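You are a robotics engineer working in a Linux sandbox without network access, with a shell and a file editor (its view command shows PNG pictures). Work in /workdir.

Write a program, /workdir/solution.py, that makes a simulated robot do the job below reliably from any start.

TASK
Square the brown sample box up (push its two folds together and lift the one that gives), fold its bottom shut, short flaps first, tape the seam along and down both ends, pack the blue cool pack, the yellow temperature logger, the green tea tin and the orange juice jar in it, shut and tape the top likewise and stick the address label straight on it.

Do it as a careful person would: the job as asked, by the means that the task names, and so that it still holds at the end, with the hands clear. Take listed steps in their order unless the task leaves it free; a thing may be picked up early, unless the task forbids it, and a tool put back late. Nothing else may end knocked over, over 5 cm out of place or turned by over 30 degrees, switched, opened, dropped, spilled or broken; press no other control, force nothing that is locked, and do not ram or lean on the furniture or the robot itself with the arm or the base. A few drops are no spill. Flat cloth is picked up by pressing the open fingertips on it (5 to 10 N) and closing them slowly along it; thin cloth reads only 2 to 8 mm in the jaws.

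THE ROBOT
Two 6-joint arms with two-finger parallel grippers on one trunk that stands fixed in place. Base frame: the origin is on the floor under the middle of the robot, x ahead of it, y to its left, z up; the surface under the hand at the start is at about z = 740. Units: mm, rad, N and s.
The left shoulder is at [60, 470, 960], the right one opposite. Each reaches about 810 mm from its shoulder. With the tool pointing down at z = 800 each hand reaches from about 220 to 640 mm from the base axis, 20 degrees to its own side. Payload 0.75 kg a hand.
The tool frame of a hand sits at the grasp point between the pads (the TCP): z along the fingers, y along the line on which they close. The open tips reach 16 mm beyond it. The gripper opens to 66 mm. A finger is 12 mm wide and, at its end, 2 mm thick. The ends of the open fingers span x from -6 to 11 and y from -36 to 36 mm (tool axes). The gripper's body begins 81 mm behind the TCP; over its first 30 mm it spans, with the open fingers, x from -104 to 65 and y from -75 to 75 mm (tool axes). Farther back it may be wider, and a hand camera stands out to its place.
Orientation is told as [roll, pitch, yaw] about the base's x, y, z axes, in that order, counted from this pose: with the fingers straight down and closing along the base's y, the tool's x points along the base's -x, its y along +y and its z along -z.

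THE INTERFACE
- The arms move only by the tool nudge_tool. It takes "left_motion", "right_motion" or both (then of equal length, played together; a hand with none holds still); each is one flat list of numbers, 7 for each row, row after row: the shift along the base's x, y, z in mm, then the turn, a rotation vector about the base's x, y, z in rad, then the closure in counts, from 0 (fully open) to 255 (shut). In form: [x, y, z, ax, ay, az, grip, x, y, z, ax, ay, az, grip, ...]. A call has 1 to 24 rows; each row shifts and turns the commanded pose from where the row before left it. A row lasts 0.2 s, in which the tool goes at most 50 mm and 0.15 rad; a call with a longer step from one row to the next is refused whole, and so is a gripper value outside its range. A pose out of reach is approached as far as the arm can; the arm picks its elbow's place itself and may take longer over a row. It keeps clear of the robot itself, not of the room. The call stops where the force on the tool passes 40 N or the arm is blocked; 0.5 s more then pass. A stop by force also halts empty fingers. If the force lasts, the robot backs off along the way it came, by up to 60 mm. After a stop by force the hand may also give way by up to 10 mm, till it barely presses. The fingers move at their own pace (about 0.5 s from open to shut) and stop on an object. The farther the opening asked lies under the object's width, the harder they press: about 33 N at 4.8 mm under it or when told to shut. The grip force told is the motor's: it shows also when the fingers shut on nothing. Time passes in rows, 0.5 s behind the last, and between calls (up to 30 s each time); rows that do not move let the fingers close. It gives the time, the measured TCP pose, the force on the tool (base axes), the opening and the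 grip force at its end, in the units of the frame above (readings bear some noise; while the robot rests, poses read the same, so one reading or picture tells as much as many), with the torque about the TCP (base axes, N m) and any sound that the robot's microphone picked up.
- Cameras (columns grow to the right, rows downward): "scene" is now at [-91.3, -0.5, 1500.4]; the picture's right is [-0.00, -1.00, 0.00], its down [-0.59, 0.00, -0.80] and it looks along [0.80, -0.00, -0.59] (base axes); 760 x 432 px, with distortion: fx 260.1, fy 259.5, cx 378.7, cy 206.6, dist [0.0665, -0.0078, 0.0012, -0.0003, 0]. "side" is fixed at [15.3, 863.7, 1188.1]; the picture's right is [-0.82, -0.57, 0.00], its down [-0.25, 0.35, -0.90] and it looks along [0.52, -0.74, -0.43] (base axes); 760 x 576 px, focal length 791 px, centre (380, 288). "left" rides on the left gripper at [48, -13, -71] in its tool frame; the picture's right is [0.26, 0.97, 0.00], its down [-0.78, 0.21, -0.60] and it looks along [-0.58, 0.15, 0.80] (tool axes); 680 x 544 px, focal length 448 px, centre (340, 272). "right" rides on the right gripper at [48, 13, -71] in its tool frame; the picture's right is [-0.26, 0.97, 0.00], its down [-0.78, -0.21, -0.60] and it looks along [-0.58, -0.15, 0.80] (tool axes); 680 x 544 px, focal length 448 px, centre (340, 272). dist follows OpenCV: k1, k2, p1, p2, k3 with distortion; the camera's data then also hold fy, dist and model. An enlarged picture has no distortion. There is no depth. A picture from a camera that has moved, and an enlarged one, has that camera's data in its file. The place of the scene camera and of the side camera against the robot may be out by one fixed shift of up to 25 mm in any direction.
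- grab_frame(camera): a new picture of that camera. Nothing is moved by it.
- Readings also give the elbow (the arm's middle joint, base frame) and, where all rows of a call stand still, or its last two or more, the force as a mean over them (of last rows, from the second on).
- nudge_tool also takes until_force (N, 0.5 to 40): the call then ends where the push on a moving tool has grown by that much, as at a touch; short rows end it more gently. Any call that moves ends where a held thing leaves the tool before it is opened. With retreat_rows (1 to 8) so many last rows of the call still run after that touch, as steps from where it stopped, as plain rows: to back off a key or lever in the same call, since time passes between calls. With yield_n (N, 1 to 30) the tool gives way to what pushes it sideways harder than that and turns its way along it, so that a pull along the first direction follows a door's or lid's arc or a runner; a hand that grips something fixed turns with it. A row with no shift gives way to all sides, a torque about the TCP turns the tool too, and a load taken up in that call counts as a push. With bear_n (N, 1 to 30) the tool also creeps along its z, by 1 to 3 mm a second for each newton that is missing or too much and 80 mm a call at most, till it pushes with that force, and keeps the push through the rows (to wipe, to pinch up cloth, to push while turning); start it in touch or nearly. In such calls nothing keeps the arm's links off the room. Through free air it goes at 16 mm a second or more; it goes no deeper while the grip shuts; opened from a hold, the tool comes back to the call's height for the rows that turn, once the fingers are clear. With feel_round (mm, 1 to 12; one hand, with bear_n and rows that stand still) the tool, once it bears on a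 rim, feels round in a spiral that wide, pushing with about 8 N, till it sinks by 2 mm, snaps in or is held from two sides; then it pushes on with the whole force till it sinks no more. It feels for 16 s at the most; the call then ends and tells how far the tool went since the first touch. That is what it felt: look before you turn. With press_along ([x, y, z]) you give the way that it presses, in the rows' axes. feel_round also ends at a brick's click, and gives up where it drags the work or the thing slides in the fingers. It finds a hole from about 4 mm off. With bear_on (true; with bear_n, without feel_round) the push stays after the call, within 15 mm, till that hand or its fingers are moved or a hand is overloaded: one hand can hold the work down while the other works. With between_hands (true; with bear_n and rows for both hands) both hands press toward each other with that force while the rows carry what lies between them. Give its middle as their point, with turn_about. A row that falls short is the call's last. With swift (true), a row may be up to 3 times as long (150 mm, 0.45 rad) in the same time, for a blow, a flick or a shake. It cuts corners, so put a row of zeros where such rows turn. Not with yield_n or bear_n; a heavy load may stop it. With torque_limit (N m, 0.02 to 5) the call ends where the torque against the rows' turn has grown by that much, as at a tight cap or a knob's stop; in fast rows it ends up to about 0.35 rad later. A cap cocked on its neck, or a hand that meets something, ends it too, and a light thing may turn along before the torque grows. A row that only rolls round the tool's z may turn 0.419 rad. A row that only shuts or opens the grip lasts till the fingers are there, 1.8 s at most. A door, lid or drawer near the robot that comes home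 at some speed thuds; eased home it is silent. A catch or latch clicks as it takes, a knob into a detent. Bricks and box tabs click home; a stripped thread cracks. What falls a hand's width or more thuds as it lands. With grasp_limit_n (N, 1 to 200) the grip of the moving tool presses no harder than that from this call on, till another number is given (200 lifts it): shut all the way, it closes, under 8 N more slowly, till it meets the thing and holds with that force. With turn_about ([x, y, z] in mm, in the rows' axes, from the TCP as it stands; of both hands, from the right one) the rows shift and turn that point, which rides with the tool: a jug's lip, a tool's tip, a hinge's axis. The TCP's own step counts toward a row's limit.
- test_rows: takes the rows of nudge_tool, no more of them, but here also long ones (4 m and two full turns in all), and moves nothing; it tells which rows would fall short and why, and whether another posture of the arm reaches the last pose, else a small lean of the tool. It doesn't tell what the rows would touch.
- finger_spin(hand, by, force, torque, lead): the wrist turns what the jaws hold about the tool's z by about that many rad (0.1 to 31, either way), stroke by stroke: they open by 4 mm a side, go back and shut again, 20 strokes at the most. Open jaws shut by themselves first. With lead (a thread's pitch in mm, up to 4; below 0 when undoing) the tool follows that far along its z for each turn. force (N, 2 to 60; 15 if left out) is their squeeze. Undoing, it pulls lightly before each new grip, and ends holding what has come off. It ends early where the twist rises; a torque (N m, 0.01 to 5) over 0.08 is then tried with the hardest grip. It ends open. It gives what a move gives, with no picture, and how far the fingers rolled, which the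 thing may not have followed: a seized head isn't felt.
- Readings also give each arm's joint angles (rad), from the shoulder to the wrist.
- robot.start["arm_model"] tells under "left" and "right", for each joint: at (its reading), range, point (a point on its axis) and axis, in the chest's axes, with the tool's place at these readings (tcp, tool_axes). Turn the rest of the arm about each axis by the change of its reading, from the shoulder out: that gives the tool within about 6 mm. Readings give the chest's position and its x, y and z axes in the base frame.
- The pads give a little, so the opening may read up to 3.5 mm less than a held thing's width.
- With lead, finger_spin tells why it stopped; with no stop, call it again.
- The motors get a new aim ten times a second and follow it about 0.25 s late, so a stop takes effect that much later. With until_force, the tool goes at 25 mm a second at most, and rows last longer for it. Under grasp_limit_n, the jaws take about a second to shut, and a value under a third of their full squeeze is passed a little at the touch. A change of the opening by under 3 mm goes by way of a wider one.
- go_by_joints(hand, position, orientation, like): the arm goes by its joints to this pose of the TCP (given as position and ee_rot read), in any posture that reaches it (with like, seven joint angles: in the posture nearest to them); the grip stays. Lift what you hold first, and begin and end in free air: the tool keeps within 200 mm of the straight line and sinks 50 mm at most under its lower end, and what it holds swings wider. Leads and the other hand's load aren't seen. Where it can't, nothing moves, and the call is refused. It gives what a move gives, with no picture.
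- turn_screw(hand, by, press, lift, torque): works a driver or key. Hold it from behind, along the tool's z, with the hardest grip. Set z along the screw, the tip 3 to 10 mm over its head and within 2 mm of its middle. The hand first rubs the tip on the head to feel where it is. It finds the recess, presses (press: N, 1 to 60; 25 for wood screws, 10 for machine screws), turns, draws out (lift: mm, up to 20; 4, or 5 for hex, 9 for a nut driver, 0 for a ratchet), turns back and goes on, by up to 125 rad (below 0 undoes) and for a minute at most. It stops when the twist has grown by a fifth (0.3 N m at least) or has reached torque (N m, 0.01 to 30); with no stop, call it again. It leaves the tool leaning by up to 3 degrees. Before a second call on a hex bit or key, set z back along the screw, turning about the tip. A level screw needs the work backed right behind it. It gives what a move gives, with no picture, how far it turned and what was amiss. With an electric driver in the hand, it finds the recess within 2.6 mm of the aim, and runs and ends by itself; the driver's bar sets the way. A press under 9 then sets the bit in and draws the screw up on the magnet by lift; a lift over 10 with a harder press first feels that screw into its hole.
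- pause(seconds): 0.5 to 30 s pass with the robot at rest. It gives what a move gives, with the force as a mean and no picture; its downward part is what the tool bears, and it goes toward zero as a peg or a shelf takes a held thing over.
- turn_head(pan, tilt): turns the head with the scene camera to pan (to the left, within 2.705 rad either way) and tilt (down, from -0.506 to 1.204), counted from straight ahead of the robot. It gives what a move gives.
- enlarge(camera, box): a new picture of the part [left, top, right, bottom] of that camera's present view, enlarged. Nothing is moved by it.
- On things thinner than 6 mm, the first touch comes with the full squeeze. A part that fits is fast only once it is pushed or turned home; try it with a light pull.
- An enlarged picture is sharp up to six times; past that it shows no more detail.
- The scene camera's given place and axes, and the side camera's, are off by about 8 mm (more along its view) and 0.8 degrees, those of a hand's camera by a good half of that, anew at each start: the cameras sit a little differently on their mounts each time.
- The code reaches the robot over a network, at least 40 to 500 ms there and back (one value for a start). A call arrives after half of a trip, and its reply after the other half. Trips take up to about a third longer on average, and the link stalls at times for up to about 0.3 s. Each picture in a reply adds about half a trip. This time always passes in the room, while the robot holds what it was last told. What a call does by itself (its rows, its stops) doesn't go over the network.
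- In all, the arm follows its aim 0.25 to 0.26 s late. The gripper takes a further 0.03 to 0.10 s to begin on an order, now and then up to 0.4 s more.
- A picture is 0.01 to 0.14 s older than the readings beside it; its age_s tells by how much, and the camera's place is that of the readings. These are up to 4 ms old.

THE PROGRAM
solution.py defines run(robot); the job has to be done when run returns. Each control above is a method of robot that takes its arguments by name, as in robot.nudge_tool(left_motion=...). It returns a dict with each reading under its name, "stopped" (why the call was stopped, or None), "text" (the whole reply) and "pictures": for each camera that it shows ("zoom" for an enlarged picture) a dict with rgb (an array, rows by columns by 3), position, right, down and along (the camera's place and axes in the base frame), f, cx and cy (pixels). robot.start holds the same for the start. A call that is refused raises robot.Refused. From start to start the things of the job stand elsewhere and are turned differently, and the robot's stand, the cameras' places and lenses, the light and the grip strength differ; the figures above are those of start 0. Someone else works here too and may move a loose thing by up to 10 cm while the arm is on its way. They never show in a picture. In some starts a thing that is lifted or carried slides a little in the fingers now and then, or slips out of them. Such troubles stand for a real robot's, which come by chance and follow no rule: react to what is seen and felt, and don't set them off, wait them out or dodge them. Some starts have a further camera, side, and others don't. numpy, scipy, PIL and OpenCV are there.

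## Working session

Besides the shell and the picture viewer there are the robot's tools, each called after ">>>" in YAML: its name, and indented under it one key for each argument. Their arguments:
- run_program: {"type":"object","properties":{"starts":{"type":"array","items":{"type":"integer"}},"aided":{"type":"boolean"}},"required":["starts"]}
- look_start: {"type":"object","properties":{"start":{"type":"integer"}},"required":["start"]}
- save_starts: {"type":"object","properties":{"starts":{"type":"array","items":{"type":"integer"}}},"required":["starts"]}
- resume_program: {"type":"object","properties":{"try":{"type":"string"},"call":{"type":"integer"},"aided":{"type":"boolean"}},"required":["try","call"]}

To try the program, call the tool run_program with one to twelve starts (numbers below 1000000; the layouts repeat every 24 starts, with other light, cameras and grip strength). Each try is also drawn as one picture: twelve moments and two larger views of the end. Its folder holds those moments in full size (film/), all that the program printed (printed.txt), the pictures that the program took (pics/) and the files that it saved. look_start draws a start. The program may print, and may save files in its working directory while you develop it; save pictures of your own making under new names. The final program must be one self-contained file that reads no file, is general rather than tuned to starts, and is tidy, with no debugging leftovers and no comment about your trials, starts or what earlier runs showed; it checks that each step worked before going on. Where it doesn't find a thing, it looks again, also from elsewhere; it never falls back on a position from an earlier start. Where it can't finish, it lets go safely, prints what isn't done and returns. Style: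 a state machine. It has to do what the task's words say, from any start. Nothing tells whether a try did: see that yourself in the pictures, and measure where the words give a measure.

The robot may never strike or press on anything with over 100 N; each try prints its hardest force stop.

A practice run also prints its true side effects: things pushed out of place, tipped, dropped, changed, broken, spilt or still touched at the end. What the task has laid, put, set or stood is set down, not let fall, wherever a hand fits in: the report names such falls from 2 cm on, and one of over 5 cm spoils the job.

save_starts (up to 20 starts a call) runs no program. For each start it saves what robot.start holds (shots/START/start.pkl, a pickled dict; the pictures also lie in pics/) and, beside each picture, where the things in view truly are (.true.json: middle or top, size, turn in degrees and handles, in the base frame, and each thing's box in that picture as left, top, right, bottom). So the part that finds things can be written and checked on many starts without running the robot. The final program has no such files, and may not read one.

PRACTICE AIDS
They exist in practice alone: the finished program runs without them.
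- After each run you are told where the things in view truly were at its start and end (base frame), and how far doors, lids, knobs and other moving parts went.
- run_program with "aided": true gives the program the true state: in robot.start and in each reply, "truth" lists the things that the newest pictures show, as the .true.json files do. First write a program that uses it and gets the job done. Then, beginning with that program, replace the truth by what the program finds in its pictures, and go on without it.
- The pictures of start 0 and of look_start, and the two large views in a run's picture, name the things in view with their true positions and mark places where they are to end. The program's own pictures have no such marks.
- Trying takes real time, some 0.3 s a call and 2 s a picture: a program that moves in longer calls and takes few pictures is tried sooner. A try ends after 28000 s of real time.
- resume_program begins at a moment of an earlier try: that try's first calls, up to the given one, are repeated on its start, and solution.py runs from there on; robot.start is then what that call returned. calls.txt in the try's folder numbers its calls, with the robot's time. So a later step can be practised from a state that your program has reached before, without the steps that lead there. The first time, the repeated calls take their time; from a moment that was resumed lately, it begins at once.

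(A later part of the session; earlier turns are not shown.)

```bash
cd /workdir; ./b dev/job.py; ./dryall | cut -c1-200; ./b; wc solution.py
```

```text
0 jumps 0 The parcel is done. ended in done top call 475 TQ r square_up l far 10.5; r tape b far 10.6; r tape t far 10.8; dry ok 475 calls 856 s
1 jumps 1 The parcel is done. ended in done top call 483 TQ r tape b near 10.7; r tape t far 11.0; r tape t near 10.8; dry ok 483 calls 875 s
3 jumps 0 ROOM tape gun 49 -0 ROOM tape gun 63 4 The parcel is done. ended in done top call 483 TQ r tape b near 10.2; r tape t far 11.2; dry ok 483 calls 877 s
11 jumps 0 ROOM tape gun 49 -1 The parcel is done. ended in done top call 480 TQ r tape b far 10.4; r tape t far 10.5; r tape t near 10.3; dry ok 480 calls 866 s
14 jumps 4 ROOM tape gun 28 59 The parcel is done. ended in done top call 498 TQ r tape b far 10.7; r tape b near 10.8; r tape t far 10.8; r tape t near 11.1; dry ok 498 calls 893 s
15 jumps 0 The parcel is done. ended in done top call 459 TQ r tape b far 10.7; r tape t far 10.8; r tape t near 10.4; dry ok 459 calls 819 s
17 jumps 0 ROOM temperature logger 7 12 The parcel is done. ended in done top call 461 TQ r tape t far 10.2; dry ok 461 calls 833 s
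19 jumps 0 The parcel is done. ended in done top call 482 TQ r square_up l far 10.7; r tape b far 10.6; r tape b near 10.7; r tape t far 11.3; r tape t near 10.4; dry ok 482 calls 878 s
  2243  13513 111821 solution.py
```

>>> run_program:
  starts: [120]

```text
start 120: the program ran to its end; ended at 1048 s after 525 calls; force stops 0; side effects: none; picture: runs/072_start120/film.png
truly, at the start (base frame, mm): brown sample box middle [489.0, 138.0, 742.0], turned -100.0 degrees; blue cool pack middle [582.0, 355.0, 752.0], turned 25.0 degrees; brown sample box inside top [445.0, 146.0, 828.0], turned -100.0 degrees; yellow temperature logger middle [520.0, 529.0, 750.0], turned -2.0 degrees; green tea tin middle [444.0, 345.0, 760.0], turned -58.0 degrees; orange juice jar middle [375.0, 510.0, 770.0], turned 165.0 degrees; address label middle [561.0, -421.0, 815.0], turned -66.0 degrees; brown sample box back bottom flap middle [367.0, -13.0, 752.0], turned to 0.0 degrees (shut 90.0, open 0.0); brown sample box back wall middle [459.0, -29.0, 752.0], turned to 178.0 degrees (shut 90.0, open 0.0); brown sample box front bottom flap middle [396.0, 155.0, 742.0], turned to 0.0 degrees (shut 90.0, open 0.0); brown sample box left bottom flap middle [406.0, 189.0, 749.0], turned to 0.0 degrees (shut 90.0, open 0.0); brown sample box left wall middle [495.0, 173.0, 749.0], turned to 2.0 degrees (shut 90.0, open 0.0); brown sample box back top flap middle [551.0, -45.0, 752.0], turned to 0.0 degrees (shut 90.0, open 0.0); brown sample box front top flap middle [581.0, 122.0, 742.0], turned to 0.0 degrees (shut 90.0, open 0.0); brown sample box left top flap middle [583.0, 157.0, 749.0], turned to 0.0 degrees (shut 90.0, open 0.0)
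truly, at the end (base frame, mm): brown sample box middle [455.0, 107.0, 792.0], turned -43.0 degrees; blue cool pack middle [391.0, 42.0, 759.0], turned -44.0 degrees; brown sample box inside top [395.0, 44.0, 748.0], turned -43.0 degrees; yellow temperature logger middle [389.0, 37.0, 781.0], turned -46.0 degrees; green tea tin middle [437.0, 84.0, 763.0], turned 94.0 degrees; orange juice jar middle [350.0, -1.0, 774.0], turned 137.0 degrees; address label middle [365.0, 10.0, 845.0], turned -133.0 degrees; label feeder middle [585.0, -411.0, 777.0], turned -66.0 degrees
truly, parts that move: brown sample box back bottom flap turns from 90 (shut) to 0 (open) degrees: 0 at the start, 0 to 90.3 on the way, 90 at the end; brown sample box back wall turns from 90 (shut) to 0 (open) degrees: 178 at the start, 45 to 178 on the way, 90.1 at the end; brown sample box front bottom flap turns from 90 (shut) to 0 (open) degrees: 0 at the start, 0 to 90.3 on the way, 90 at the end; brown sample box left bottom flap turns from 90 (shut) to 0 (open) degrees: 0 at the start, 0 to 159 on the way, 89.7 at the end; brown sample box left wall turns from 90 (shut) to 0 (open) degrees: 2 at the start, 2 to 135 on the way, 89.9 at the end; brown sample box back top flap turns from 90 (shut) to 0 (open) degrees: 0 at the start, -70.2 to 90.5 on the way, 90.3 at the end; brown sample box front top flap turns from 90 (shut) to 0 (open) degrees: 0 at the start, -69.4 to 90.5 on the way, 90.2 at the end; brown sample box left top flap turns from 90 (shut) to 0 (open) degrees: 0 at the start, 0 to 159.2 on the way, 90 at the end
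The parcel is done.
```

View /workdir/runs/072_start120/film.png

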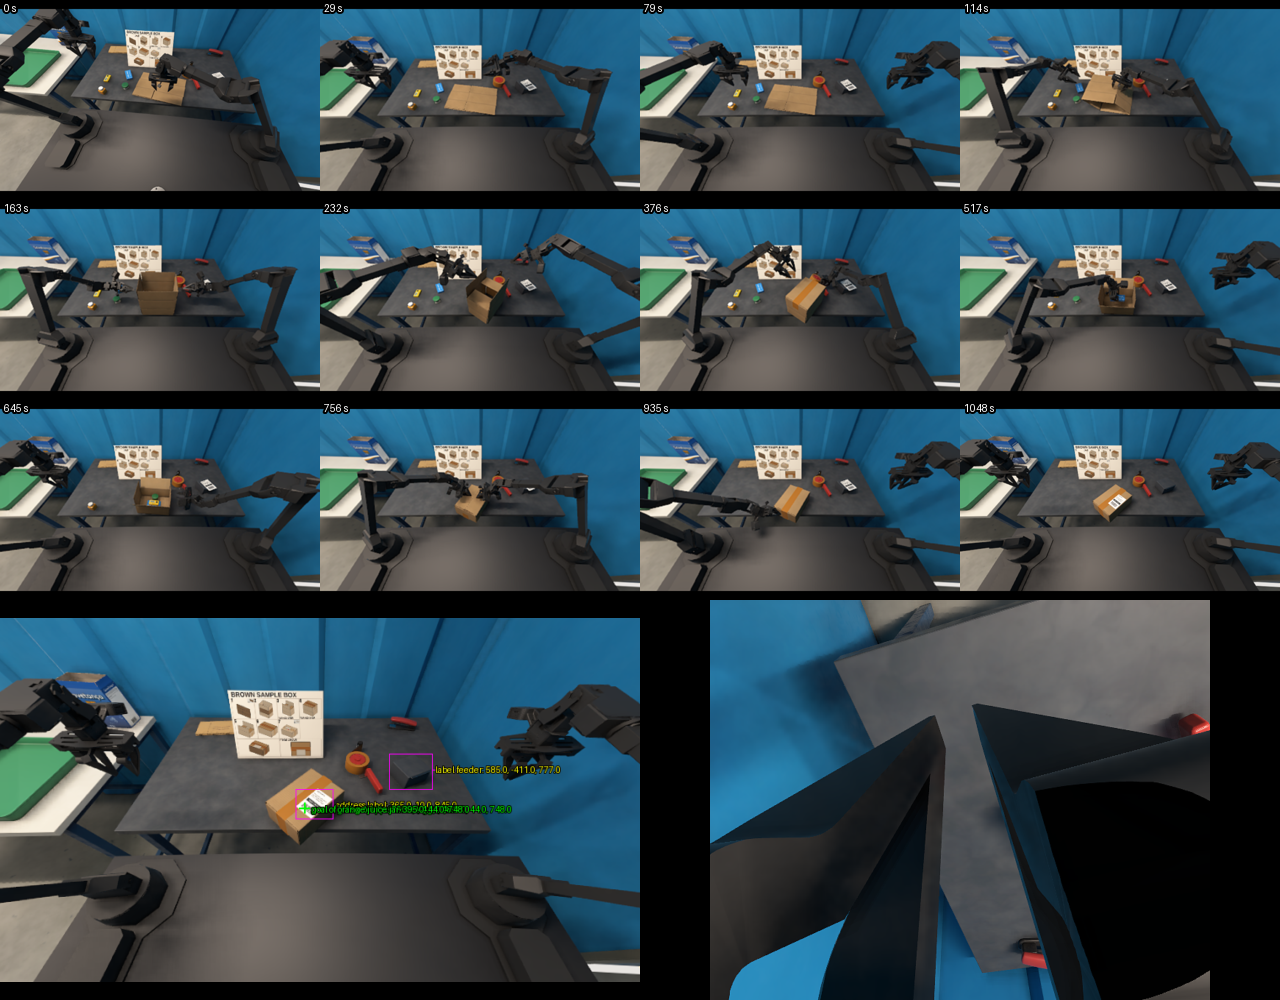

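```bash
cd /workdir; cp solution.py /workdir/fallback_072.py; ls runs/072_start120 runs/072_start120/film; ls runs/072_start120/pics | wc -l; ./b dev/job.py
```

```text
runs/072_start120:
calls.txt
film
film.png
pics
printed.txt
solution.py

runs/072_start120/film:
00_0s.png
01_29s.png
02_79s.png
03_114s.png
04_163s.png
05_232s.png
06_376s.png
07_517s.png
08_645s.png
09_756s.png
10_935s.png
11_1048s.png
236
```

>>> run_program:
  starts: [128,131,132,134,135,136,137,138,139,140,142,143]
  aided: true

```text
start 128: the program ran to its end; ended at 970 s after 536 calls; force stops 0; side effects: none; picture: runs/073_start128/film.png
truly, at the start (base frame, mm): brown sample box middle [490.0, 112.0, 742.0], turned -87.0 degrees; blue cool pack middle [638.0, 383.0, 752.0], turned 141.0 degrees; brown sample box inside top [446.0, 110.0, 828.0], turned -87.0 degrees; yellow temperature logger middle [374.0, 544.0, 750.0], turned -116.0 degrees; green tea tin middle [300.0, 356.0, 760.0], turned 54.0 degrees; orange juice jar middle [521.0, 368.0, 770.0], turned 168.0 degrees; address label middle [406.0, -496.0, 815.0], turned -55.0 degrees; brown sample box back bottom flap middle [405.0, -63.0, 752.0], turned to 0.0 degrees (shut 90.0, open 0.0); brown sample box right bottom flap middle [411.0, -97.0, 745.0], turned to -0.0 degrees (shut 90.0, open 0.0); brown sample box back wall middle [499.0, -58.0, 752.0], turned to 178.0 degrees (shut 90.0, open 0.0); brown sample box front bottom flap middle [396.0, 107.0, 742.0], turned to 0.0 degrees (shut 90.0, open 0.0); brown sample box left bottom flap middle [398.0, 142.0, 749.0], turned to 0.0 degrees (shut 90.0, open 0.0); red tape gun middle [457.0, -264.0, 769.0], turned -8.0 degrees; brown sample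 box left wall middle [488.0, 147.0, 749.0], turned to 2.0 degrees (shut 90.0, open 0.0); brown sample box back top flap middle [593.0, -53.0, 752.0], turned to 0.0 degrees (shut 90.0, open 0.0); brown sample box front top flap middle [584.0, 117.0, 742.0], turned to 0.0 degrees (shut 90.0, open 0.0)
truly, at the end (base frame, mm): brown sample box middle [421.0, 50.0, 792.0], turned -43.0 degrees; blue cool pack middle [355.0, -17.0, 759.0], turned 136.0 degrees; brown sample box inside top [361.0, -14.0, 748.0], turned -43.0 degrees; yellow temperature logger middle [353.0, -18.0, 781.0], turned -45.0 degrees; green tea tin middle [401.0, 30.0, 763.0], turned -121.0 degrees; orange juice jar middle [318.0, -60.0, 774.0], turned -43.0 degrees; address label middle [329.0, -45.0, 845.0], turned -133.0 degrees; label feeder middle [427.0, -481.0, 777.0], turned -55.0 degrees; red tape gun middle [458.0, -264.0, 769.0], turned -8.0 degrees
truly, parts that move: brown sample box back bottom flap turns from 90 (shut) to 0 (open) degrees: 0 at the start, 0 to 90.3 on the way, 90 at the end; brown sample box right bottom flap turns from 90 (shut) to 0 (open) degrees: -0 at the start, -0 to 158.4 on the way, 89.7 at the end; brown sample box back wall turns from 90 (shut) to 0 (open) degrees: 178 at the start, 45 to 178 on the way, 90.1 at the end; brown sample box front bottom flap turns from 90 (shut) to 0 (open) degrees: 0 at the start, 0 to 90.3 on the way, 90 at the end; brown sample box left bottom flap turns from 90 (shut) to 0 (open) degrees: 0 at the start, 0 to 158.7 on the way, 89.7 at the end; brown sample box left wall turns from 90 (shut) to 0 (open) degrees: 2 at the start, 2 to 135 on the way, 89.9 at the end; brown sample box back top flap turns from 90 (shut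) to 0 (open) degrees: 0 at the start, -72.6 to 90.3 on the way, 90.3 at the end; brown sample box front top flap turns from 90 (shut) to 0 (open) degrees: 0 at the start, -70.4 to 90.3 on the way, 90.2 at the end
hang q 0.88 b 60 askew -1.0
label q 1.0 [-2.7  0.6 -0.1]
The parcel is done.
ended in done top call 536 TQ r tape t far 10.2;
real 992 cpu 41

start 131: the program ran to its end; ended at 1185 s after 615 calls; force stops 0; side effects: none; picture: runs/073_start131/film.png
truly, at the start (base frame, mm): brown sample box middle [515.0, 170.0, 742.0], turned -90.0 degrees; blue cool pack middle [514.0, 537.0, 752.0], turned 71.0 degrees; brown sample box inside top [470.0, 170.0, 828.0], turned -90.0 degrees; yellow temperature logger middle [685.0, 375.0, 750.0], turned 176.0 degrees; green tea tin middle [347.0, 464.0, 760.0], turned 50.0 degrees; orange juice jar middle [407.0, 548.0, 770.0], turned 35.0 degrees; address label middle [510.0, -390.0, 815.0], turned -90.0 degrees; brown sample box back bottom flap middle [421.0, 0.0, 752.0], turned to 0.0 degrees (shut 90.0, open 0.0); brown sample box right bottom flap middle [425.0, -35.0, 745.0], turned to -0.0 degrees (shut 90.0, open 0.0); brown sample box back wall middle [515.0, 0.0, 752.0], turned to 178.0 degrees (shut 90.0, open 0.0); brown sample box left bottom flap middle [425.0, 205.0, 749.0], turned to 0.0 degrees (shut 90.0, open 0.0); brown sample box front bottom flap middle [421.0, 170.0, 742.0], turned to 0.0 degrees (shut 90.0, open 0.0); brown sample box back top flap middle [609.0, 0.0, 752.0], turned to 0.0 degrees (shut 90.0, open 0.0); brown sample box left wall middle [515.0, 205.0, 749.0], turned to 2.0 degrees (shut 90.0, open 0.0); red tape gun middle [524.0, -233.0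, 769.0], turned 5.0 degrees; brown sample box front top flap middle [609.0, 170.0, 742.0], turned to 0.0 degrees (shut 90.0, open 0.0)
truly, at the end (base frame, mm): brown sample box middle [451.0, 64.0, 792.0], turned -42.0 degrees; blue cool pack middle [390.0, -4.0, 759.0], turned -43.0 degrees; brown sample box inside top [393.0, 0.0, 748.0], turned -42.0 degrees; yellow temperature logger middle [384.0, -5.0, 781.0], turned 137.0 degrees; green tea tin middle [430.0, 45.0, 763.0], turned 143.0 degrees; orange juice jar middle [351.0, -46.0, 774.0], turned 138.0 degrees; address label middle [365.0, -34.0, 845.0], turned -132.0 degrees; label feeder middle [536.0, -390.0, 777.0], turned -90.0 degrees
truly, parts that move: brown sample box back bottom flap turns from 90 (shut) to 0 (open) degrees: 0 at the start, 0 to 90.4 on the way, 90 at the end; brown sample box right bottom flap turns from 90 (shut) to 0 (open) degrees: -0 at the start, -0 to 158.7 on the way, 89.7 at the end; brown sample box back wall turns from 90 (shut) to 0 (open) degrees: 178 at the start, 45 to 178 on the way, 89.8 at the end; brown sample box left bottom flap turns from 90 (shut) to 0 (open) degrees: 0 at the start, 0 to 159 on the way, 89.7 at the end; brown sample box front bottom flap turns from 90 (shut) to 0 (open) degrees: 0 at the start, 0 to 90.4 on the way, 90 at the end; brown sample box back top flap turns from 90 (shut) to 0 (open) degrees: 0 at the start, -71.6 to 90.4 on the way, 90.3 at the end; brown sample box left wall turns from 90 (shut) to 0 (open) degrees: 2 at the start, 2 to 135 on the way, 90.2 at the end; brown sample box front top flap turns from 90 (shut) to 0 (open) degrees: 0 at the start, -69.4 to 90.4 on the way, 90.1 at the end
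104 Trouble in square_up: the box sprang back to 33 degrees
hang q 0.85 b 45 askew -1.9
label q 1.0 [ 0.9  0.  -0.6]
The parcel is done.
ended in done top call 615 TQ r tape t far 10.7;
real 1144 cpu 47

start 132: the program ran to its end; ended at 1071 s after 517 calls; force stops 0; side effects: none; picture: runs/073_start132/film.png
truly, at the start (base frame, mm): brown sample box middle [407.0, 57.0, 742.0], turned -85.0 degrees; blue cool pack middle [559.0, 401.0, 752.0], turned 108.0 degrees; brown sample box inside top [363.0, 53.0, 828.0], turned -85.0 degrees; yellow temperature logger middle [384.0, 381.0, 750.0], turned 86.0 degrees; green tea tin middle [322.0, 268.0, 760.0], turned 70.0 degrees; orange juice jar middle [424.0, 273.0, 770.0], turned -56.0 degrees; address label middle [490.0, -531.0, 815.0], turned -97.0 degrees; brown sample box back bottom flap middle [328.0, -120.0, 752.0], turned to 0.0 degrees (shut 90.0, open 0.0); brown sample box back wall middle [422.0, -112.0, 752.0], turned to 178.0 degrees (shut 90.0, open 0.0); brown sample box front bottom flap middle [313.0, 49.0, 742.0], turned to 0.0 degrees (shut 90.0, open 0.0); brown sample box left bottom flap middle [314.0, 84.0, 749.0], turned to 0.0 degrees (shut 90.0, open 0.0); brown sample box left wall middle [404.0, 92.0, 749.0], turned to 2.0 degrees (shut 90.0, open 0.0); brown sample box back top flap middle [515.0, -104.0, 752.0], turned to 0.0 degrees (shut 90.0, open 0.0); brown sample box front top flap middle [500.0, 65.0, 742.0], turned to 0.0 degrees (shut 90.0, open 0.0); brown sample box left top flap middle [494.0, 100.0, 749.0], turned to 0.0 degrees (shut 90.0, open 0.0); red tape gun middle [410.0, -310.0, 769.0], turned 25.0 degrees
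truly, at the end (base frame, mm): brown sample box middle [407.0, 39.0, 792.0], turned -34.0 degrees; blue cool pack middle [357.0, -40.0, 759.0], turned 146.0 degrees; brown sample box inside top [358.0, -33.0, 748.0], turned -34.0 degrees; yellow temperature logger middle [354.0, -43.0, 781.0], turned 145.0 degrees; green tea tin middle [392.0, 15.0, 763.0], turned -97.0 degrees; orange juice jar middle [324.0, -85.0, 774.0], turned -124.0 degrees; address label middle [329.0, -67.0, 845.0], turned -124.0 degrees; label feeder middle [516.0, -534.0, 777.0], turned -97.0 degrees; red tape gun middle [410.0, -313.0, 769.0], turned 25.0 degrees
truly, parts that move: brown sample box back bottom flap turns from 90 (shut) to 0 (open) degrees: 0 at the start, 0 to 90.3 on the way, 90 at the end; brown sample box back wall turns from 90 (shut) to 0 (open) degrees: 178 at the start, 45 to 178 on the way, 90.2 at the end; brown sample box front bottom flap turns from 90 (shut) to 0 (open) degrees: 0 at the start, 0 to 90.3 on the way, 90 at the end; brown sample box left bottom flap turns from 90 (shut) to 0 (open) degrees: 0 at the start, 0 to 159.2 on the way, 89.7 at the end; brown sample box left wall turns from 90 (shut) to 0 (open) degrees: 2 at the start, 2 to 135 on the way, 89.8 at the end; brown sample box back top flap turns from 90 (shut) to 0 (open) degrees: 0 at the start, -70.7 to 90.4 on the way, 90.3 at the end; brown sample box front top flap turns from 90 (shut) to 0 (open) degrees: 0 at the start, -67 to 90.4 on the way, 90.2 at the end; brown sample box left top flap turns from 90 (shut) to 0 (open) degrees: 0 at the start, 0 to 159 on the way, 90 at the end
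hang q 0.88 b 60 askew -0.8
label q 1.0 [-6.   0.3  0.2]
The parcel is done.
ended in done top call 517
real 1018 cpu 43

start 134: the program ran to its end; ended at 1097 s after 567 calls; force stops 0; side effects: none; picture: runs/073_start134/film.png
truly, at the start (base frame, mm): brown sample box middle [350.0, 217.0, 742.0], turned -58.0 degrees; blue cool pack middle [540.0, 480.0, 752.0], turned 76.0 degrees; brown sample box inside top [312.0, 194.0, 828.0], turned -58.0 degrees; yellow temperature logger middle [440.0, 443.0, 750.0], turned 107.0 degrees; green tea tin middle [314.0, 599.0, 760.0], turned -9.0 degrees; orange juice jar middle [339.0, 448.0, 770.0], turned 114.0 degrees; address label middle [345.0, -342.0, 815.0], turned -118.0 degrees; brown sample box back bottom flap middle [359.0, 23.0, 752.0], turned to 0.0 degrees (shut 90.0, open 0.0); brown sample box left top flap middle [408.0, 294.0, 749.0], turned to 0.0 degrees (shut 90.0, open 0.0); brown sample box front bottom flap middle [270.0, 168.0, 742.0], turned to 0.0 degrees (shut 90.0, open 0.0); brown sample box left wall middle [332.0, 247.0, 749.0], turned to 2.0 degrees (shut 90.0, open 0.0); brown sample box back wall middle [439.0, 72.0, 752.0], turned to 178.0 degrees (shut 90.0, open 0.0); brown sample box left bottom flap middle [255.0, 200.0, 749.0], turned to 0.0 degrees (shut 90.0, open 0.0); brown sample box front top flap middle [430.0, 266.0, 742.0], turned to 0.0 degrees (shut 90.0, open 0.0); brown sample box back top flap middle [519.0, 122.0, 752.0], turned to 0.0 degrees (shut 90.0, open 0.0); brown sample box right top flap middle [534.0, 90.0, 745.0], turned to -0.0 degrees (shut 90.0, open 0.0)
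truly, at the end (base frame, mm): brown sample box middle [408.0, 110.0, 792.0], turned -43.0 degrees; blue cool pack middle [342.0, 45.0, 759.0], turned -43.0 degrees; brown sample box inside top [349.0, 47.0, 748.0], turned -43.0 degrees; yellow temperature logger middle [339.0, 45.0, 781.0], turned -43.0 degrees; green tea tin middle [387.0, 90.0, 763.0], turned 110.0 degrees; orange juice jar middle [306.0, 2.0, 774.0], turned -131.0 degrees; address label middle [323.0, 11.0, 845.0], turned -131.0 degrees; label feeder middle [371.0, -350.0, 777.0], turned -117.0 degrees
truly, parts that move: brown sample box back bottom flap turns from 90 (shut) to 0 (open) degrees: 0 at the start, 0 to 90.5 on the way, 90 at the end; brown sample box left top flap turns from 90 (shut) to 0 (open) degrees: 0 at the start, 0 to 159 on the way, 90 at the end; brown sample box front bottom flap turns from 90 (shut) to 0 (open) degrees: 0 at the start, 0 to 90.5 on the way, 90 at the end; brown sample box left wall turns from 90 (shut) to 0 (open) degrees: 2 at the start, 2 to 135 on the way, 89.8 at the end; brown sample box back wall turns from 90 (shut) to 0 (open) degrees: 178 at the start, 45 to 178 on the way, 90.2 at the end; brown sample box left bottom flap turns from 90 (shut) to 0 (open) degrees: 0 at the start, 0 to 158.6 on the way, 89.7 at the end; brown sample box front top flap turns from 90 (shut) to 0 (open) degrees: 0 at the start, -70.9 to 90.4 on the way, 90.2 at the end; brown sample box back top flap turns from 90 (shut) to 0 (open) degrees: 0 at the start, -70.7 to 90.5 on the way, 90.3 at the end
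hang q 0.87 b 90 askew -1.4
label q 1.0 [4.1 1.9 1.9]
The parcel is done.
ended in done top call 567 TQ r tape b far 10.6; r tape b near 10.9; r tape t far 11.0; r tape t near 10.9;
real 1037 cpu 47

start 135: the program ran to its end; ended at 792 s after 366 calls; force stops 0; side effects: none; picture: runs/073_start135/film.png
truly, at the start (base frame, mm): brown sample box middle [433.0, 134.0, 742.0], turned -78.0 degrees; blue cool pack middle [486.0, 399.0, 752.0], turned -65.0 degrees; brown sample box inside top [389.0, 125.0, 828.0], turned -78.0 degrees; yellow temperature logger middle [694.0, 358.0, 750.0], turned -162.0 degrees; green tea tin middle [391.0, 453.0, 760.0], turned 7.0 degrees; orange juice jar middle [503.0, 521.0, 770.0], turned -28.0 degrees; address label middle [397.0, -408.0, 815.0], turned -114.0 degrees; brown sample box back bottom flap middle [375.0, -52.0, 752.0], turned to 0.0 degrees (shut 90.0, open 0.0); brown sample box back wall middle [467.0, -33.0, 752.0], turned to 178.0 degrees (shut 90.0, open 0.0); brown sample box front bottom flap middle [341.0, 115.0, 742.0], turned to 0.0 degrees (shut 90.0, open 0.0); brown sample box left bottom flap middle [337.0, 150.0, 749.0], turned to 0.0 degrees (shut 90.0, open 0.0); brown sample box back top flap middle [558.0, -14.0, 752.0], turned to 0.0 degrees (shut 90.0, open 0.0); brown sample box left wall middle [426.0, 168.0, 749.0], turned to 2.0 degrees (shut 90.0, open 0.0); brown sample box front top flap middle [525.0, 152.0, 742.0], turned to 0.0 degrees (shut 90.0, open 0.0); brown sample box left top flap middle [514.0, 186.0, 749.0], turned to 0.0 degrees (shut 90.0, open 0.0); red tape gun middle [547.0, -198.0, 769.0], turned -5.0 degrees
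truly, at the end (base frame, mm): brown sample box middle [310.0, -80.0, 876.0], turned -40.0 degrees; blue cool pack middle [486.0, 399.0, 752.0], turned -65.0 degrees; brown sample box inside top [366.0, -13.0, 921.0], turned -40.0 degrees; yellow temperature logger middle [694.0, 358.0, 750.0], turned -162.0 degrees; green tea tin middle [391.0, 453.0, 760.0], turned 7.0 degrees; orange juice jar middle [503.0, 521.0, 770.0], turned -28.0 degrees; address label middle [397.0, -408.0, 815.0], turned -114.0 degrees; label feeder middle [421.0, -419.0, 777.0], turned -114.0 degrees
truly, parts that move: brown sample box back bottom flap turns from 90 (shut) to 0 (open) degrees: 0 at the start, -0.4 to 90.3 on the way, 90.3 at the end; brown sample box back wall turns from 90 (shut) to 0 (open) degrees: 178 at the start, 45 to 178 on the way, 88.8 at the end; brown sample box front bottom flap turns from 90 (shut) to 0 (open) degrees: 0 at the start, 0 to 90.3 on the way, 90.3 at the end; brown sample box left bottom flap turns from 90 (shut) to 0 (open) degrees: 0 at the start, 0 to 158.6 on the way, 90.1 at the end; brown sample box back top flap turns from 90 (shut) to 0 (open) degrees: 0 at the start, -1 to 1.5 on the way, 1.5 at the end; brown sample box left wall turns from 90 (shut) to 0 (open) degrees: 2 at the start, 2 to 135 on the way, 91.2 at the end; brown sample box front top flap turns from 90 (shut) to 0 (open) degrees: 0 at the start, -1.1 to 2.2 on the way, -0.9 at the end; brown sample box left top flap turns from 90 (shut) to 0 (open) degrees: 0 at the start, 0 to 0.1 on the way, 0.1 at the end
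  q3=-4.02 at 7/9 g/tape/_r/roll/move [369. -17.  52.]
206 Trouble in tape: the right arm does not reach
225 Trouble in check_tape: the seam is not taped
300 Trouble in tape: a pose was out of reach
320 Trouble in check_tape: the seam is not taped
Not done: shut and tape its bottom, pack the cool pack, pack the temperature logger, pack the tea tin, pack the juice jar, shut and tape its top, stick the label on straight
ended in done bottom call 366
real 820 cpu 38

start 136: the program ran to its end; ended at 1203 s after 576 calls; force stops 0; side effects: none; picture: runs/073_start136/film.png
truly, at the start (base frame, mm): brown sample box middle [395.0, 181.0, 742.0], turned -91.0 degrees; blue cool pack middle [480.0, 355.0, 752.0], turned 9.0 degrees; brown sample box inside top [351.0, 181.0, 828.0], turned -91.0 degrees; yellow temperature logger middle [657.0, 423.0, 750.0], turned 55.0 degrees; green tea tin middle [463.0, 456.0, 760.0], turned -178.0 degrees; orange juice jar middle [363.0, 521.0, 770.0], turned -33.0 degrees; address label middle [554.0, -466.0, 815.0], turned -73.0 degrees; brown sample box back bottom flap middle [300.0, 12.0, 752.0], turned to 0.0 degrees (shut 90.0, open 0.0); brown sample box back wall middle [394.0, 11.0, 752.0], turned to 178.0 degrees (shut 90.0, open 0.0); brown sample box front bottom flap middle [301.0, 182.0, 742.0], turned to 0.0 degrees (shut 90.0, open 0.0); brown sample box back top flap middle [487.0, 10.0, 752.0], turned to 0.0 degrees (shut 90.0, open 0.0); brown sample box left bottom flap middle [306.0, 217.0, 749.0], turned to 0.0 degrees (shut 90.0, open 0.0); brown sample box left wall middle [396.0, 216.0, 749.0], turned to 2.0 degrees (shut 90.0, open 0.0); brown sample box front top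 flap middle [489.0, 180.0, 742.0], turned to 0.0 degrees (shut 90.0, open 0.0); brown sample box left top flap middle [485.0, 215.0, 749.0], turned to 0.0 degrees (shut 90.0, open 0.0); red tape gun middle [494.0, -243.0, 769.0], turned 19.0 degrees
truly, at the end (base frame, mm): brown sample box middle [419.0, 38.0, 792.0], turned -43.0 degrees; blue cool pack middle [356.0, -33.0, 759.0], turned -44.0 degrees; brown sample box inside top [360.0, -26.0, 748.0], turned -43.0 degrees; yellow temperature logger middle [352.0, -34.0, 781.0], turned -44.0 degrees; green tea tin middle [399.0, 18.0, 763.0], turned -34.0 degrees; orange juice jar middle [318.0, -72.0, 774.0], turned -42.0 degrees; address label middle [327.0, -59.0, 845.0], turned -133.0 degrees; label feeder middle [579.0, -458.0, 777.0], turned -73.0 degrees
truly, parts that move: brown sample box back bottom flap turns from 90 (shut) to 0 (open) degrees: 0 at the start, 0 to 90.3 on the way, 90 at the end; brown sample box back wall turns from 90 (shut) to 0 (open) degrees: 178 at the start, 45 to 178 on the way, 89.6 at the end; brown sample box front bottom flap turns from 90 (shut) to 0 (open) degrees: 0 at the start, 0 to 90.3 on the way, 90 at the end; brown sample box back top flap turns from 90 (shut) to 0 (open) degrees: 0 at the start, -71.8 to 90.4 on the way, 90.3 at the end; brown sample box left bottom flap turns from 90 (shut) to 0 (open) degrees: 0 at the start, 0 to 158.8 on the way, 89.7 at the end; brown sample box left wall turns from 90 (shut) to 0 (open) degrees: 2 at the start, 2 to 135 on the way, 90.4 at the end; brown sample box front top flap turns from 90 (shut) to 0 (open) degrees: 0 at the start, -70.8 to 90.3 on the way, 90.1 at the end; brown sample box left top flap turns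 from 90 (shut) to 0 (open) degrees: 0 at the start, 0 to 158.8 on the way, 90 at the end
273 Trouble in pack: stopped in row 8 (left hand): the held thing left the tool
283 Trouble in check_packed: the cool pack is not in the box
hang q 0.93 b 59 askew -1.2
label q 1.0 [-1.7 -2.   0.4]
The parcel is done.
ended in done top call 576
real 1089 cpu 42

start 137: the program ran to its end; ended at 1645 s after 880 calls; force stops 1, the hardest at 40 N; side effects: none; picture: runs/073_start137/film.png
truly, at the start (base frame, mm): brown sample box middle [451.0, 75.0, 742.0], turned -95.0 degrees; blue cool pack middle [580.0, 315.0, 752.0], turned 75.0 degrees; brown sample box inside top [407.0, 80.0, 828.0], turned -95.0 degrees; yellow temperature logger middle [391.0, 275.0, 750.0], turned -92.0 degrees; green tea tin middle [412.0, 361.0, 760.0], turned -170.0 degrees; orange juice jar middle [476.0, 283.0, 770.0], turned -148.0 degrees; address label middle [499.0, -523.0, 815.0], turned -94.0 degrees; brown sample box back bottom flap middle [341.0, -85.0, 752.0], turned to 0.0 degrees (shut 90.0, open 0.0); brown sample box back wall middle [435.0, -94.0, 752.0], turned to 178.0 degrees (shut 90.0, open 0.0); brown sample box front bottom flap middle [358.0, 84.0, 742.0], turned to 0.0 degrees (shut 90.0, open 0.0); brown sample box left wall middle [454.0, 110.0, 749.0], turned to 2.0 degrees (shut 90.0, open 0.0); brown sample box left bottom flap middle [365.0, 119.0, 749.0], turned to 0.0 degrees (shut 90.0, open 0.0); brown sample box back top flap middle [528.0, -103.0, 752.0], turned to 0.0 degrees (shut 90.0, open 0.0); brown sample box left top flap middle [544.0, 102.0, 749.0], turned to 0.0 degrees (shut 90.0, open 0.0); red tape gun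 middle [431.0, -296.0, 769.0], turned 10.0 degrees; brown sample box front top flap middle [544.0, 66.0, 742.0], turned to 0.0 degrees (shut 90.0, open 0.0)
truly, at the end (base frame, mm): brown sample box middle [420.0, 43.0, 792.0], turned -32.0 degrees; blue cool pack middle [373.0, -40.0, 759.0], turned 148.0 degrees; brown sample box inside top [374.0, -31.0, 748.0], turned -32.0 degrees; yellow temperature logger middle [372.0, -39.0, 781.0], turned -33.0 degrees; green tea tin middle [407.0, 18.0, 763.0], turned -7.0 degrees; orange juice jar middle [341.0, -84.0, 774.0], turned 148.0 degrees; address label middle [351.0, -66.0, 845.0], turned -122.0 degrees; label feeder middle [525.0, -525.0, 777.0], turned -94.0 degrees; red tape gun middle [432.0, -294.0, 769.0], turned 8.0 degrees
truly, parts that move: brown sample box back bottom flap turns from 90 (shut) to 0 (open) degrees: 0 at the start, 0 to 90.3 on the way, 90 at the end; brown sample box back wall turns from 90 (shut) to 0 (open) degrees: 178 at the start, 45 to 178 on the way, 90.4 at the end; brown sample box front bottom flap turns from 90 (shut) to 0 (open) degrees: 0 at the start, 0 to 90.3 on the way, 90 at the end; brown sample box left wall turns from 90 (shut) to 0 (open) degrees: 2 at the start, 2 to 135 on the way, 89.6 at the end; brown sample box left bottom flap turns from 90 (shut) to 0 (open) degrees: 0 at the start, 0 to 159 on the way, 89.7 at the end; brown sample box back top flap turns from 90 (shut) to 0 (open) degrees: 0 at the start, -69.4 to 90.4 on the way, 90.3 at the end; brown sample box left top flap turns from 90 (shut) to 0 (open) degrees: 0 at the start, 0 to 158.8 on the way, 90 at the end; brown sample box front top flap turns from 90 (shut) to 0 (open) degrees: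 0 at the start, -72.3 to 90.4 on the way, 90.2 at the end
214 Trouble in check_tape: the tape has gaps
296 Trouble in check_tape: the tape has gaps
378 Trouble in check_tape: the tape has gaps
454 Trouble in check_tape: the tape has gaps
625 Trouble in pack: stopped in row 8 (left hand): the force on the tool passed its limit at 40 N
627 Trouble in ease_off: a pose was out of reach
637 Trouble in check_packed: the temperature logger is not in the box
hang q 0.88 b 60 askew -0.5
label q 1.0 [-1.2  2.7  0.3]
The parcel is done.
ended in done top call 880 TQ r tape b far 11.0;
real 1526 cpu 58

start 138: the program ran to its end; ended at 973 s after 552 calls; force stops 0; side effects: none; picture: runs/073_start138/film.png
truly, at the start (base frame, mm): brown sample box middle [362.0, 69.0, 742.0], turned -59.0 degrees; blue cool pack middle [463.0, 279.0, 752.0], turned 38.0 degrees; brown sample box inside top [323.0, 45.0, 828.0], turned -59.0 degrees; yellow temperature logger middle [319.0, 331.0, 750.0], turned 52.0 degrees; green tea tin middle [432.0, 402.0, 760.0], turned -108.0 degrees; orange juice jar middle [596.0, 369.0, 770.0], turned 11.0 degrees; address label middle [366.0, -494.0, 815.0], turned -111.0 degrees; brown sample box back bottom flap middle [369.0, -125.0, 752.0], turned to 0.0 degrees (shut 90.0, open 0.0); brown sample box back wall middle [450.0, -77.0, 752.0], turned to 178.0 degrees (shut 90.0, open 0.0); brown sample box front bottom flap middle [281.0, 20.0, 742.0], turned to 0.0 degrees (shut 90.0, open 0.0); brown sample box left bottom flap middle [267.0, 52.0, 749.0], turned to 0.0 degrees (shut 90.0, open 0.0); brown sample box left wall middle [343.0, 99.0, 749.0], turned to 2.0 degrees (shut 90.0, open 0.0); brown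 sample box back top flap middle [530.0, -28.0, 752.0], turned to 0.0 degrees (shut 90.0, open 0.0); brown sample box right top flap middle [545.0, -60.0, 745.0], turned to -0.0 degrees (shut 90.0, open 0.0); brown sample box front top flap middle [442.0, 117.0, 742.0], turned to 0.0 degrees (shut 90.0, open 0.0); brown sample box left top flap middle [420.0, 145.0, 749.0], turned to 0.0 degrees (shut 90.0, open 0.0)
truly, at the end (base frame, mm): brown sample box middle [401.0, 38.0, 792.0], turned -34.0 degrees; blue cool pack middle [346.0, -38.0, 759.0], turned -35.0 degrees; brown sample box inside top [352.0, -33.0, 748.0], turned -34.0 degrees; yellow temperature logger middle [345.0, -41.0, 781.0], turned 143.0 degrees; green tea tin middle [384.0, 16.0, 763.0], turned 54.0 degrees; orange juice jar middle [317.0, -85.0, 774.0], turned -125.0 degrees; address label middle [325.0, -72.0, 845.0], turned -123.0 degrees; label feeder middle [390.0, -504.0, 777.0], turned -111.0 degrees; red tape gun middle [470.0, -336.0, 769.0], turned 2.0 degrees
truly, parts that move: brown sample box back bottom flap turns from 90 (shut) to 0 (open) degrees: 0 at the start, 0 to 90.3 on the way, 90 at the end; brown sample box back wall turns from 90 (shut) to 0 (open) degrees: 178 at the start, 45 to 178 on the way, 90 at the end; brown sample box front bottom flap turns from 90 (shut) to 0 (open) degrees: 0 at the start, 0 to 90.3 on the way, 90 at the end; brown sample box left bottom flap turns from 90 (shut) to 0 (open) degrees: 0 at the start, 0 to 158.8 on the way, 89.7 at the end; brown sample box left wall turns from 90 (shut) to 0 (open) degrees: 2 at the start, 2 to 135 on the way, 90 at the end; brown sample box back top flap turns from 90 (shut) to 0 (open) degrees: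 0 at the start, -71.2 to 90.3 on the way, 90.3 at the end; brown sample box right top flap turns from 90 (shut) to 0 (open) degrees: -0 at the start, -0 to 158.4 on the way, 90 at the end; brown sample box front top flap turns from 90 (shut) to 0 (open) degrees: 0 at the start, -69.7 to 90.3 on the way, 90.1 at the end
hang q 0.86 b 75 askew -0.0
label q 1.0 [-1.  -1.7  0.6]
The parcel is done.
ended in done top call 552 TQ r tape t near 10.3;
real 969 cpu 44

start 139: the program ran to its end; ended at 1043 s after 578 calls; force stops 0; side effects: none; picture: runs/073_start139/film.png
truly, at the start (base frame, mm): brown sample box middle [486.0, 201.0, 742.0], turned -93.0 degrees; blue cool pack middle [469.0, 426.0, 752.0], turned 11.0 degrees; brown sample box inside top [441.0, 204.0, 828.0], turned -93.0 degrees; yellow temperature logger middle [431.0, 553.0, 750.0], turned -42.0 degrees; green tea tin middle [322.0, 418.0, 760.0], turned -174.0 degrees; orange juice jar middle [327.0, 545.0, 770.0], turned 144.0 degrees; address label middle [373.0, -418.0, 815.0], turned -63.0 degrees; brown sample box back bottom flap middle [383.0, 36.0, 752.0], turned to 0.0 degrees (shut 90.0, open 0.0); brown sample box right bottom flap middle [385.0, 1.0, 745.0], turned to -0.0 degrees (shut 90.0, open 0.0); brown sample box back wall middle [477.0, 32.0, 752.0], turned to 178.0 degrees (shut 90.0, open 0.0); brown sample box front bottom flap middle [392.0, 206.0, 742.0], turned to 0.0 degrees (shut 90.0, open 0.0); red tape gun middle [411.0, -199.0, 769.0], turned -8.0 degrees; brown sample box left bottom flap middle [398.0, 241.0, 749.0], turned to 0.0 degrees (shut 90.0, open 0.0); brown sample box back top flap middle [571.0, 27.0, 752.0], turned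 to 0.0 degrees (shut 90.0, open 0.0); brown sample box left wall middle [488.0, 236.0, 749.0], turned to 2.0 degrees (shut 90.0, open 0.0); brown sample box front top flap middle [580.0, 197.0, 742.0], turned to 0.0 degrees (shut 90.0, open 0.0)
truly, at the end (base frame, mm): brown sample box middle [416.0, 119.0, 792.0], turned -43.0 degrees; blue cool pack middle [353.0, 50.0, 759.0], turned -44.0 degrees; brown sample box inside top [357.0, 56.0, 748.0], turned -43.0 degrees; yellow temperature logger middle [354.0, 43.0, 781.0], turned -48.0 degrees; green tea tin middle [395.0, 100.0, 763.0], turned -19.0 degrees; orange juice jar middle [313.0, 10.0, 774.0], turned -133.0 degrees; address label middle [324.0, 25.0, 845.0], turned -134.0 degrees; label feeder middle [396.0, -406.0, 777.0], turned -63.0 degrees; red tape gun middle [408.0, -218.0, 769.0], turned -4.0 degrees; brown sample box left top flap middle [299.0, 109.0, 839.0], turned to 90.0 degrees (shut 90.0, open 0.0); brown sample box left wall middle [267.0, 138.0, 792.0], turned to 89.9 degrees (shut 90.0, open 0.0)
truly, parts that move: brown sample box back bottom flap turns from 90 (shut) to 0 (open) degrees: 0 at the start, 0 to 90.3 on the way, 90 at the end; brown sample box right bottom flap turns from 90 (shut) to 0 (open) degrees: -0 at the start, -0 to 159 on the way, 89.7 at the end; brown sample box back wall turns from 90 (shut) to 0 (open) degrees: 178 at the start, 45 to 178 on the way, 90.1 at the end; brown sample box front bottom flap turns from 90 (shut) to 0 (open) degrees: 0 at the start, 0 to 90.3 on the way, 90 at the end; brown sample box left bottom flap turns from 90 (shut) to 0 (open) degrees: 0 at the start, 0 to 159.3 on the way, 89.7 at the end; brown sample box back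 top flap turns from 90 (shut) to 0 (open) degrees: 0 at the start, -70.9 to 90.4 on the way, 90.3 at the end; brown sample box left wall turns from 90 (shut) to 0 (open) degrees: 2 at the start, 2 to 135 on the way, 89.9 at the end; brown sample box front top flap turns from 90 (shut) to 0 (open) degrees: 0 at the start, -67.4 to 90.3 on the way, 90.2 at the end
354 Trouble in pack: stopped in row 8 (left hand): the held thing left the tool
364 Trouble in check_packed: the juice jar is not in the box
hang q 0.86 b 45 askew -2.7
label q 1.0 [-4.   0.3 -0.9]
The parcel is done.
ended in done top call 578 TQ r square_up l far 10.7; r tape b far 10.6; r tape b near 10.9; r tape t far 11.0; r tape t near 11.0;
real 1059 cpu 46

start 140: the program ran to its end; ended at 1309 s after 641 calls; force stops 0; side effects: none; picture: runs/073_start140/film.png
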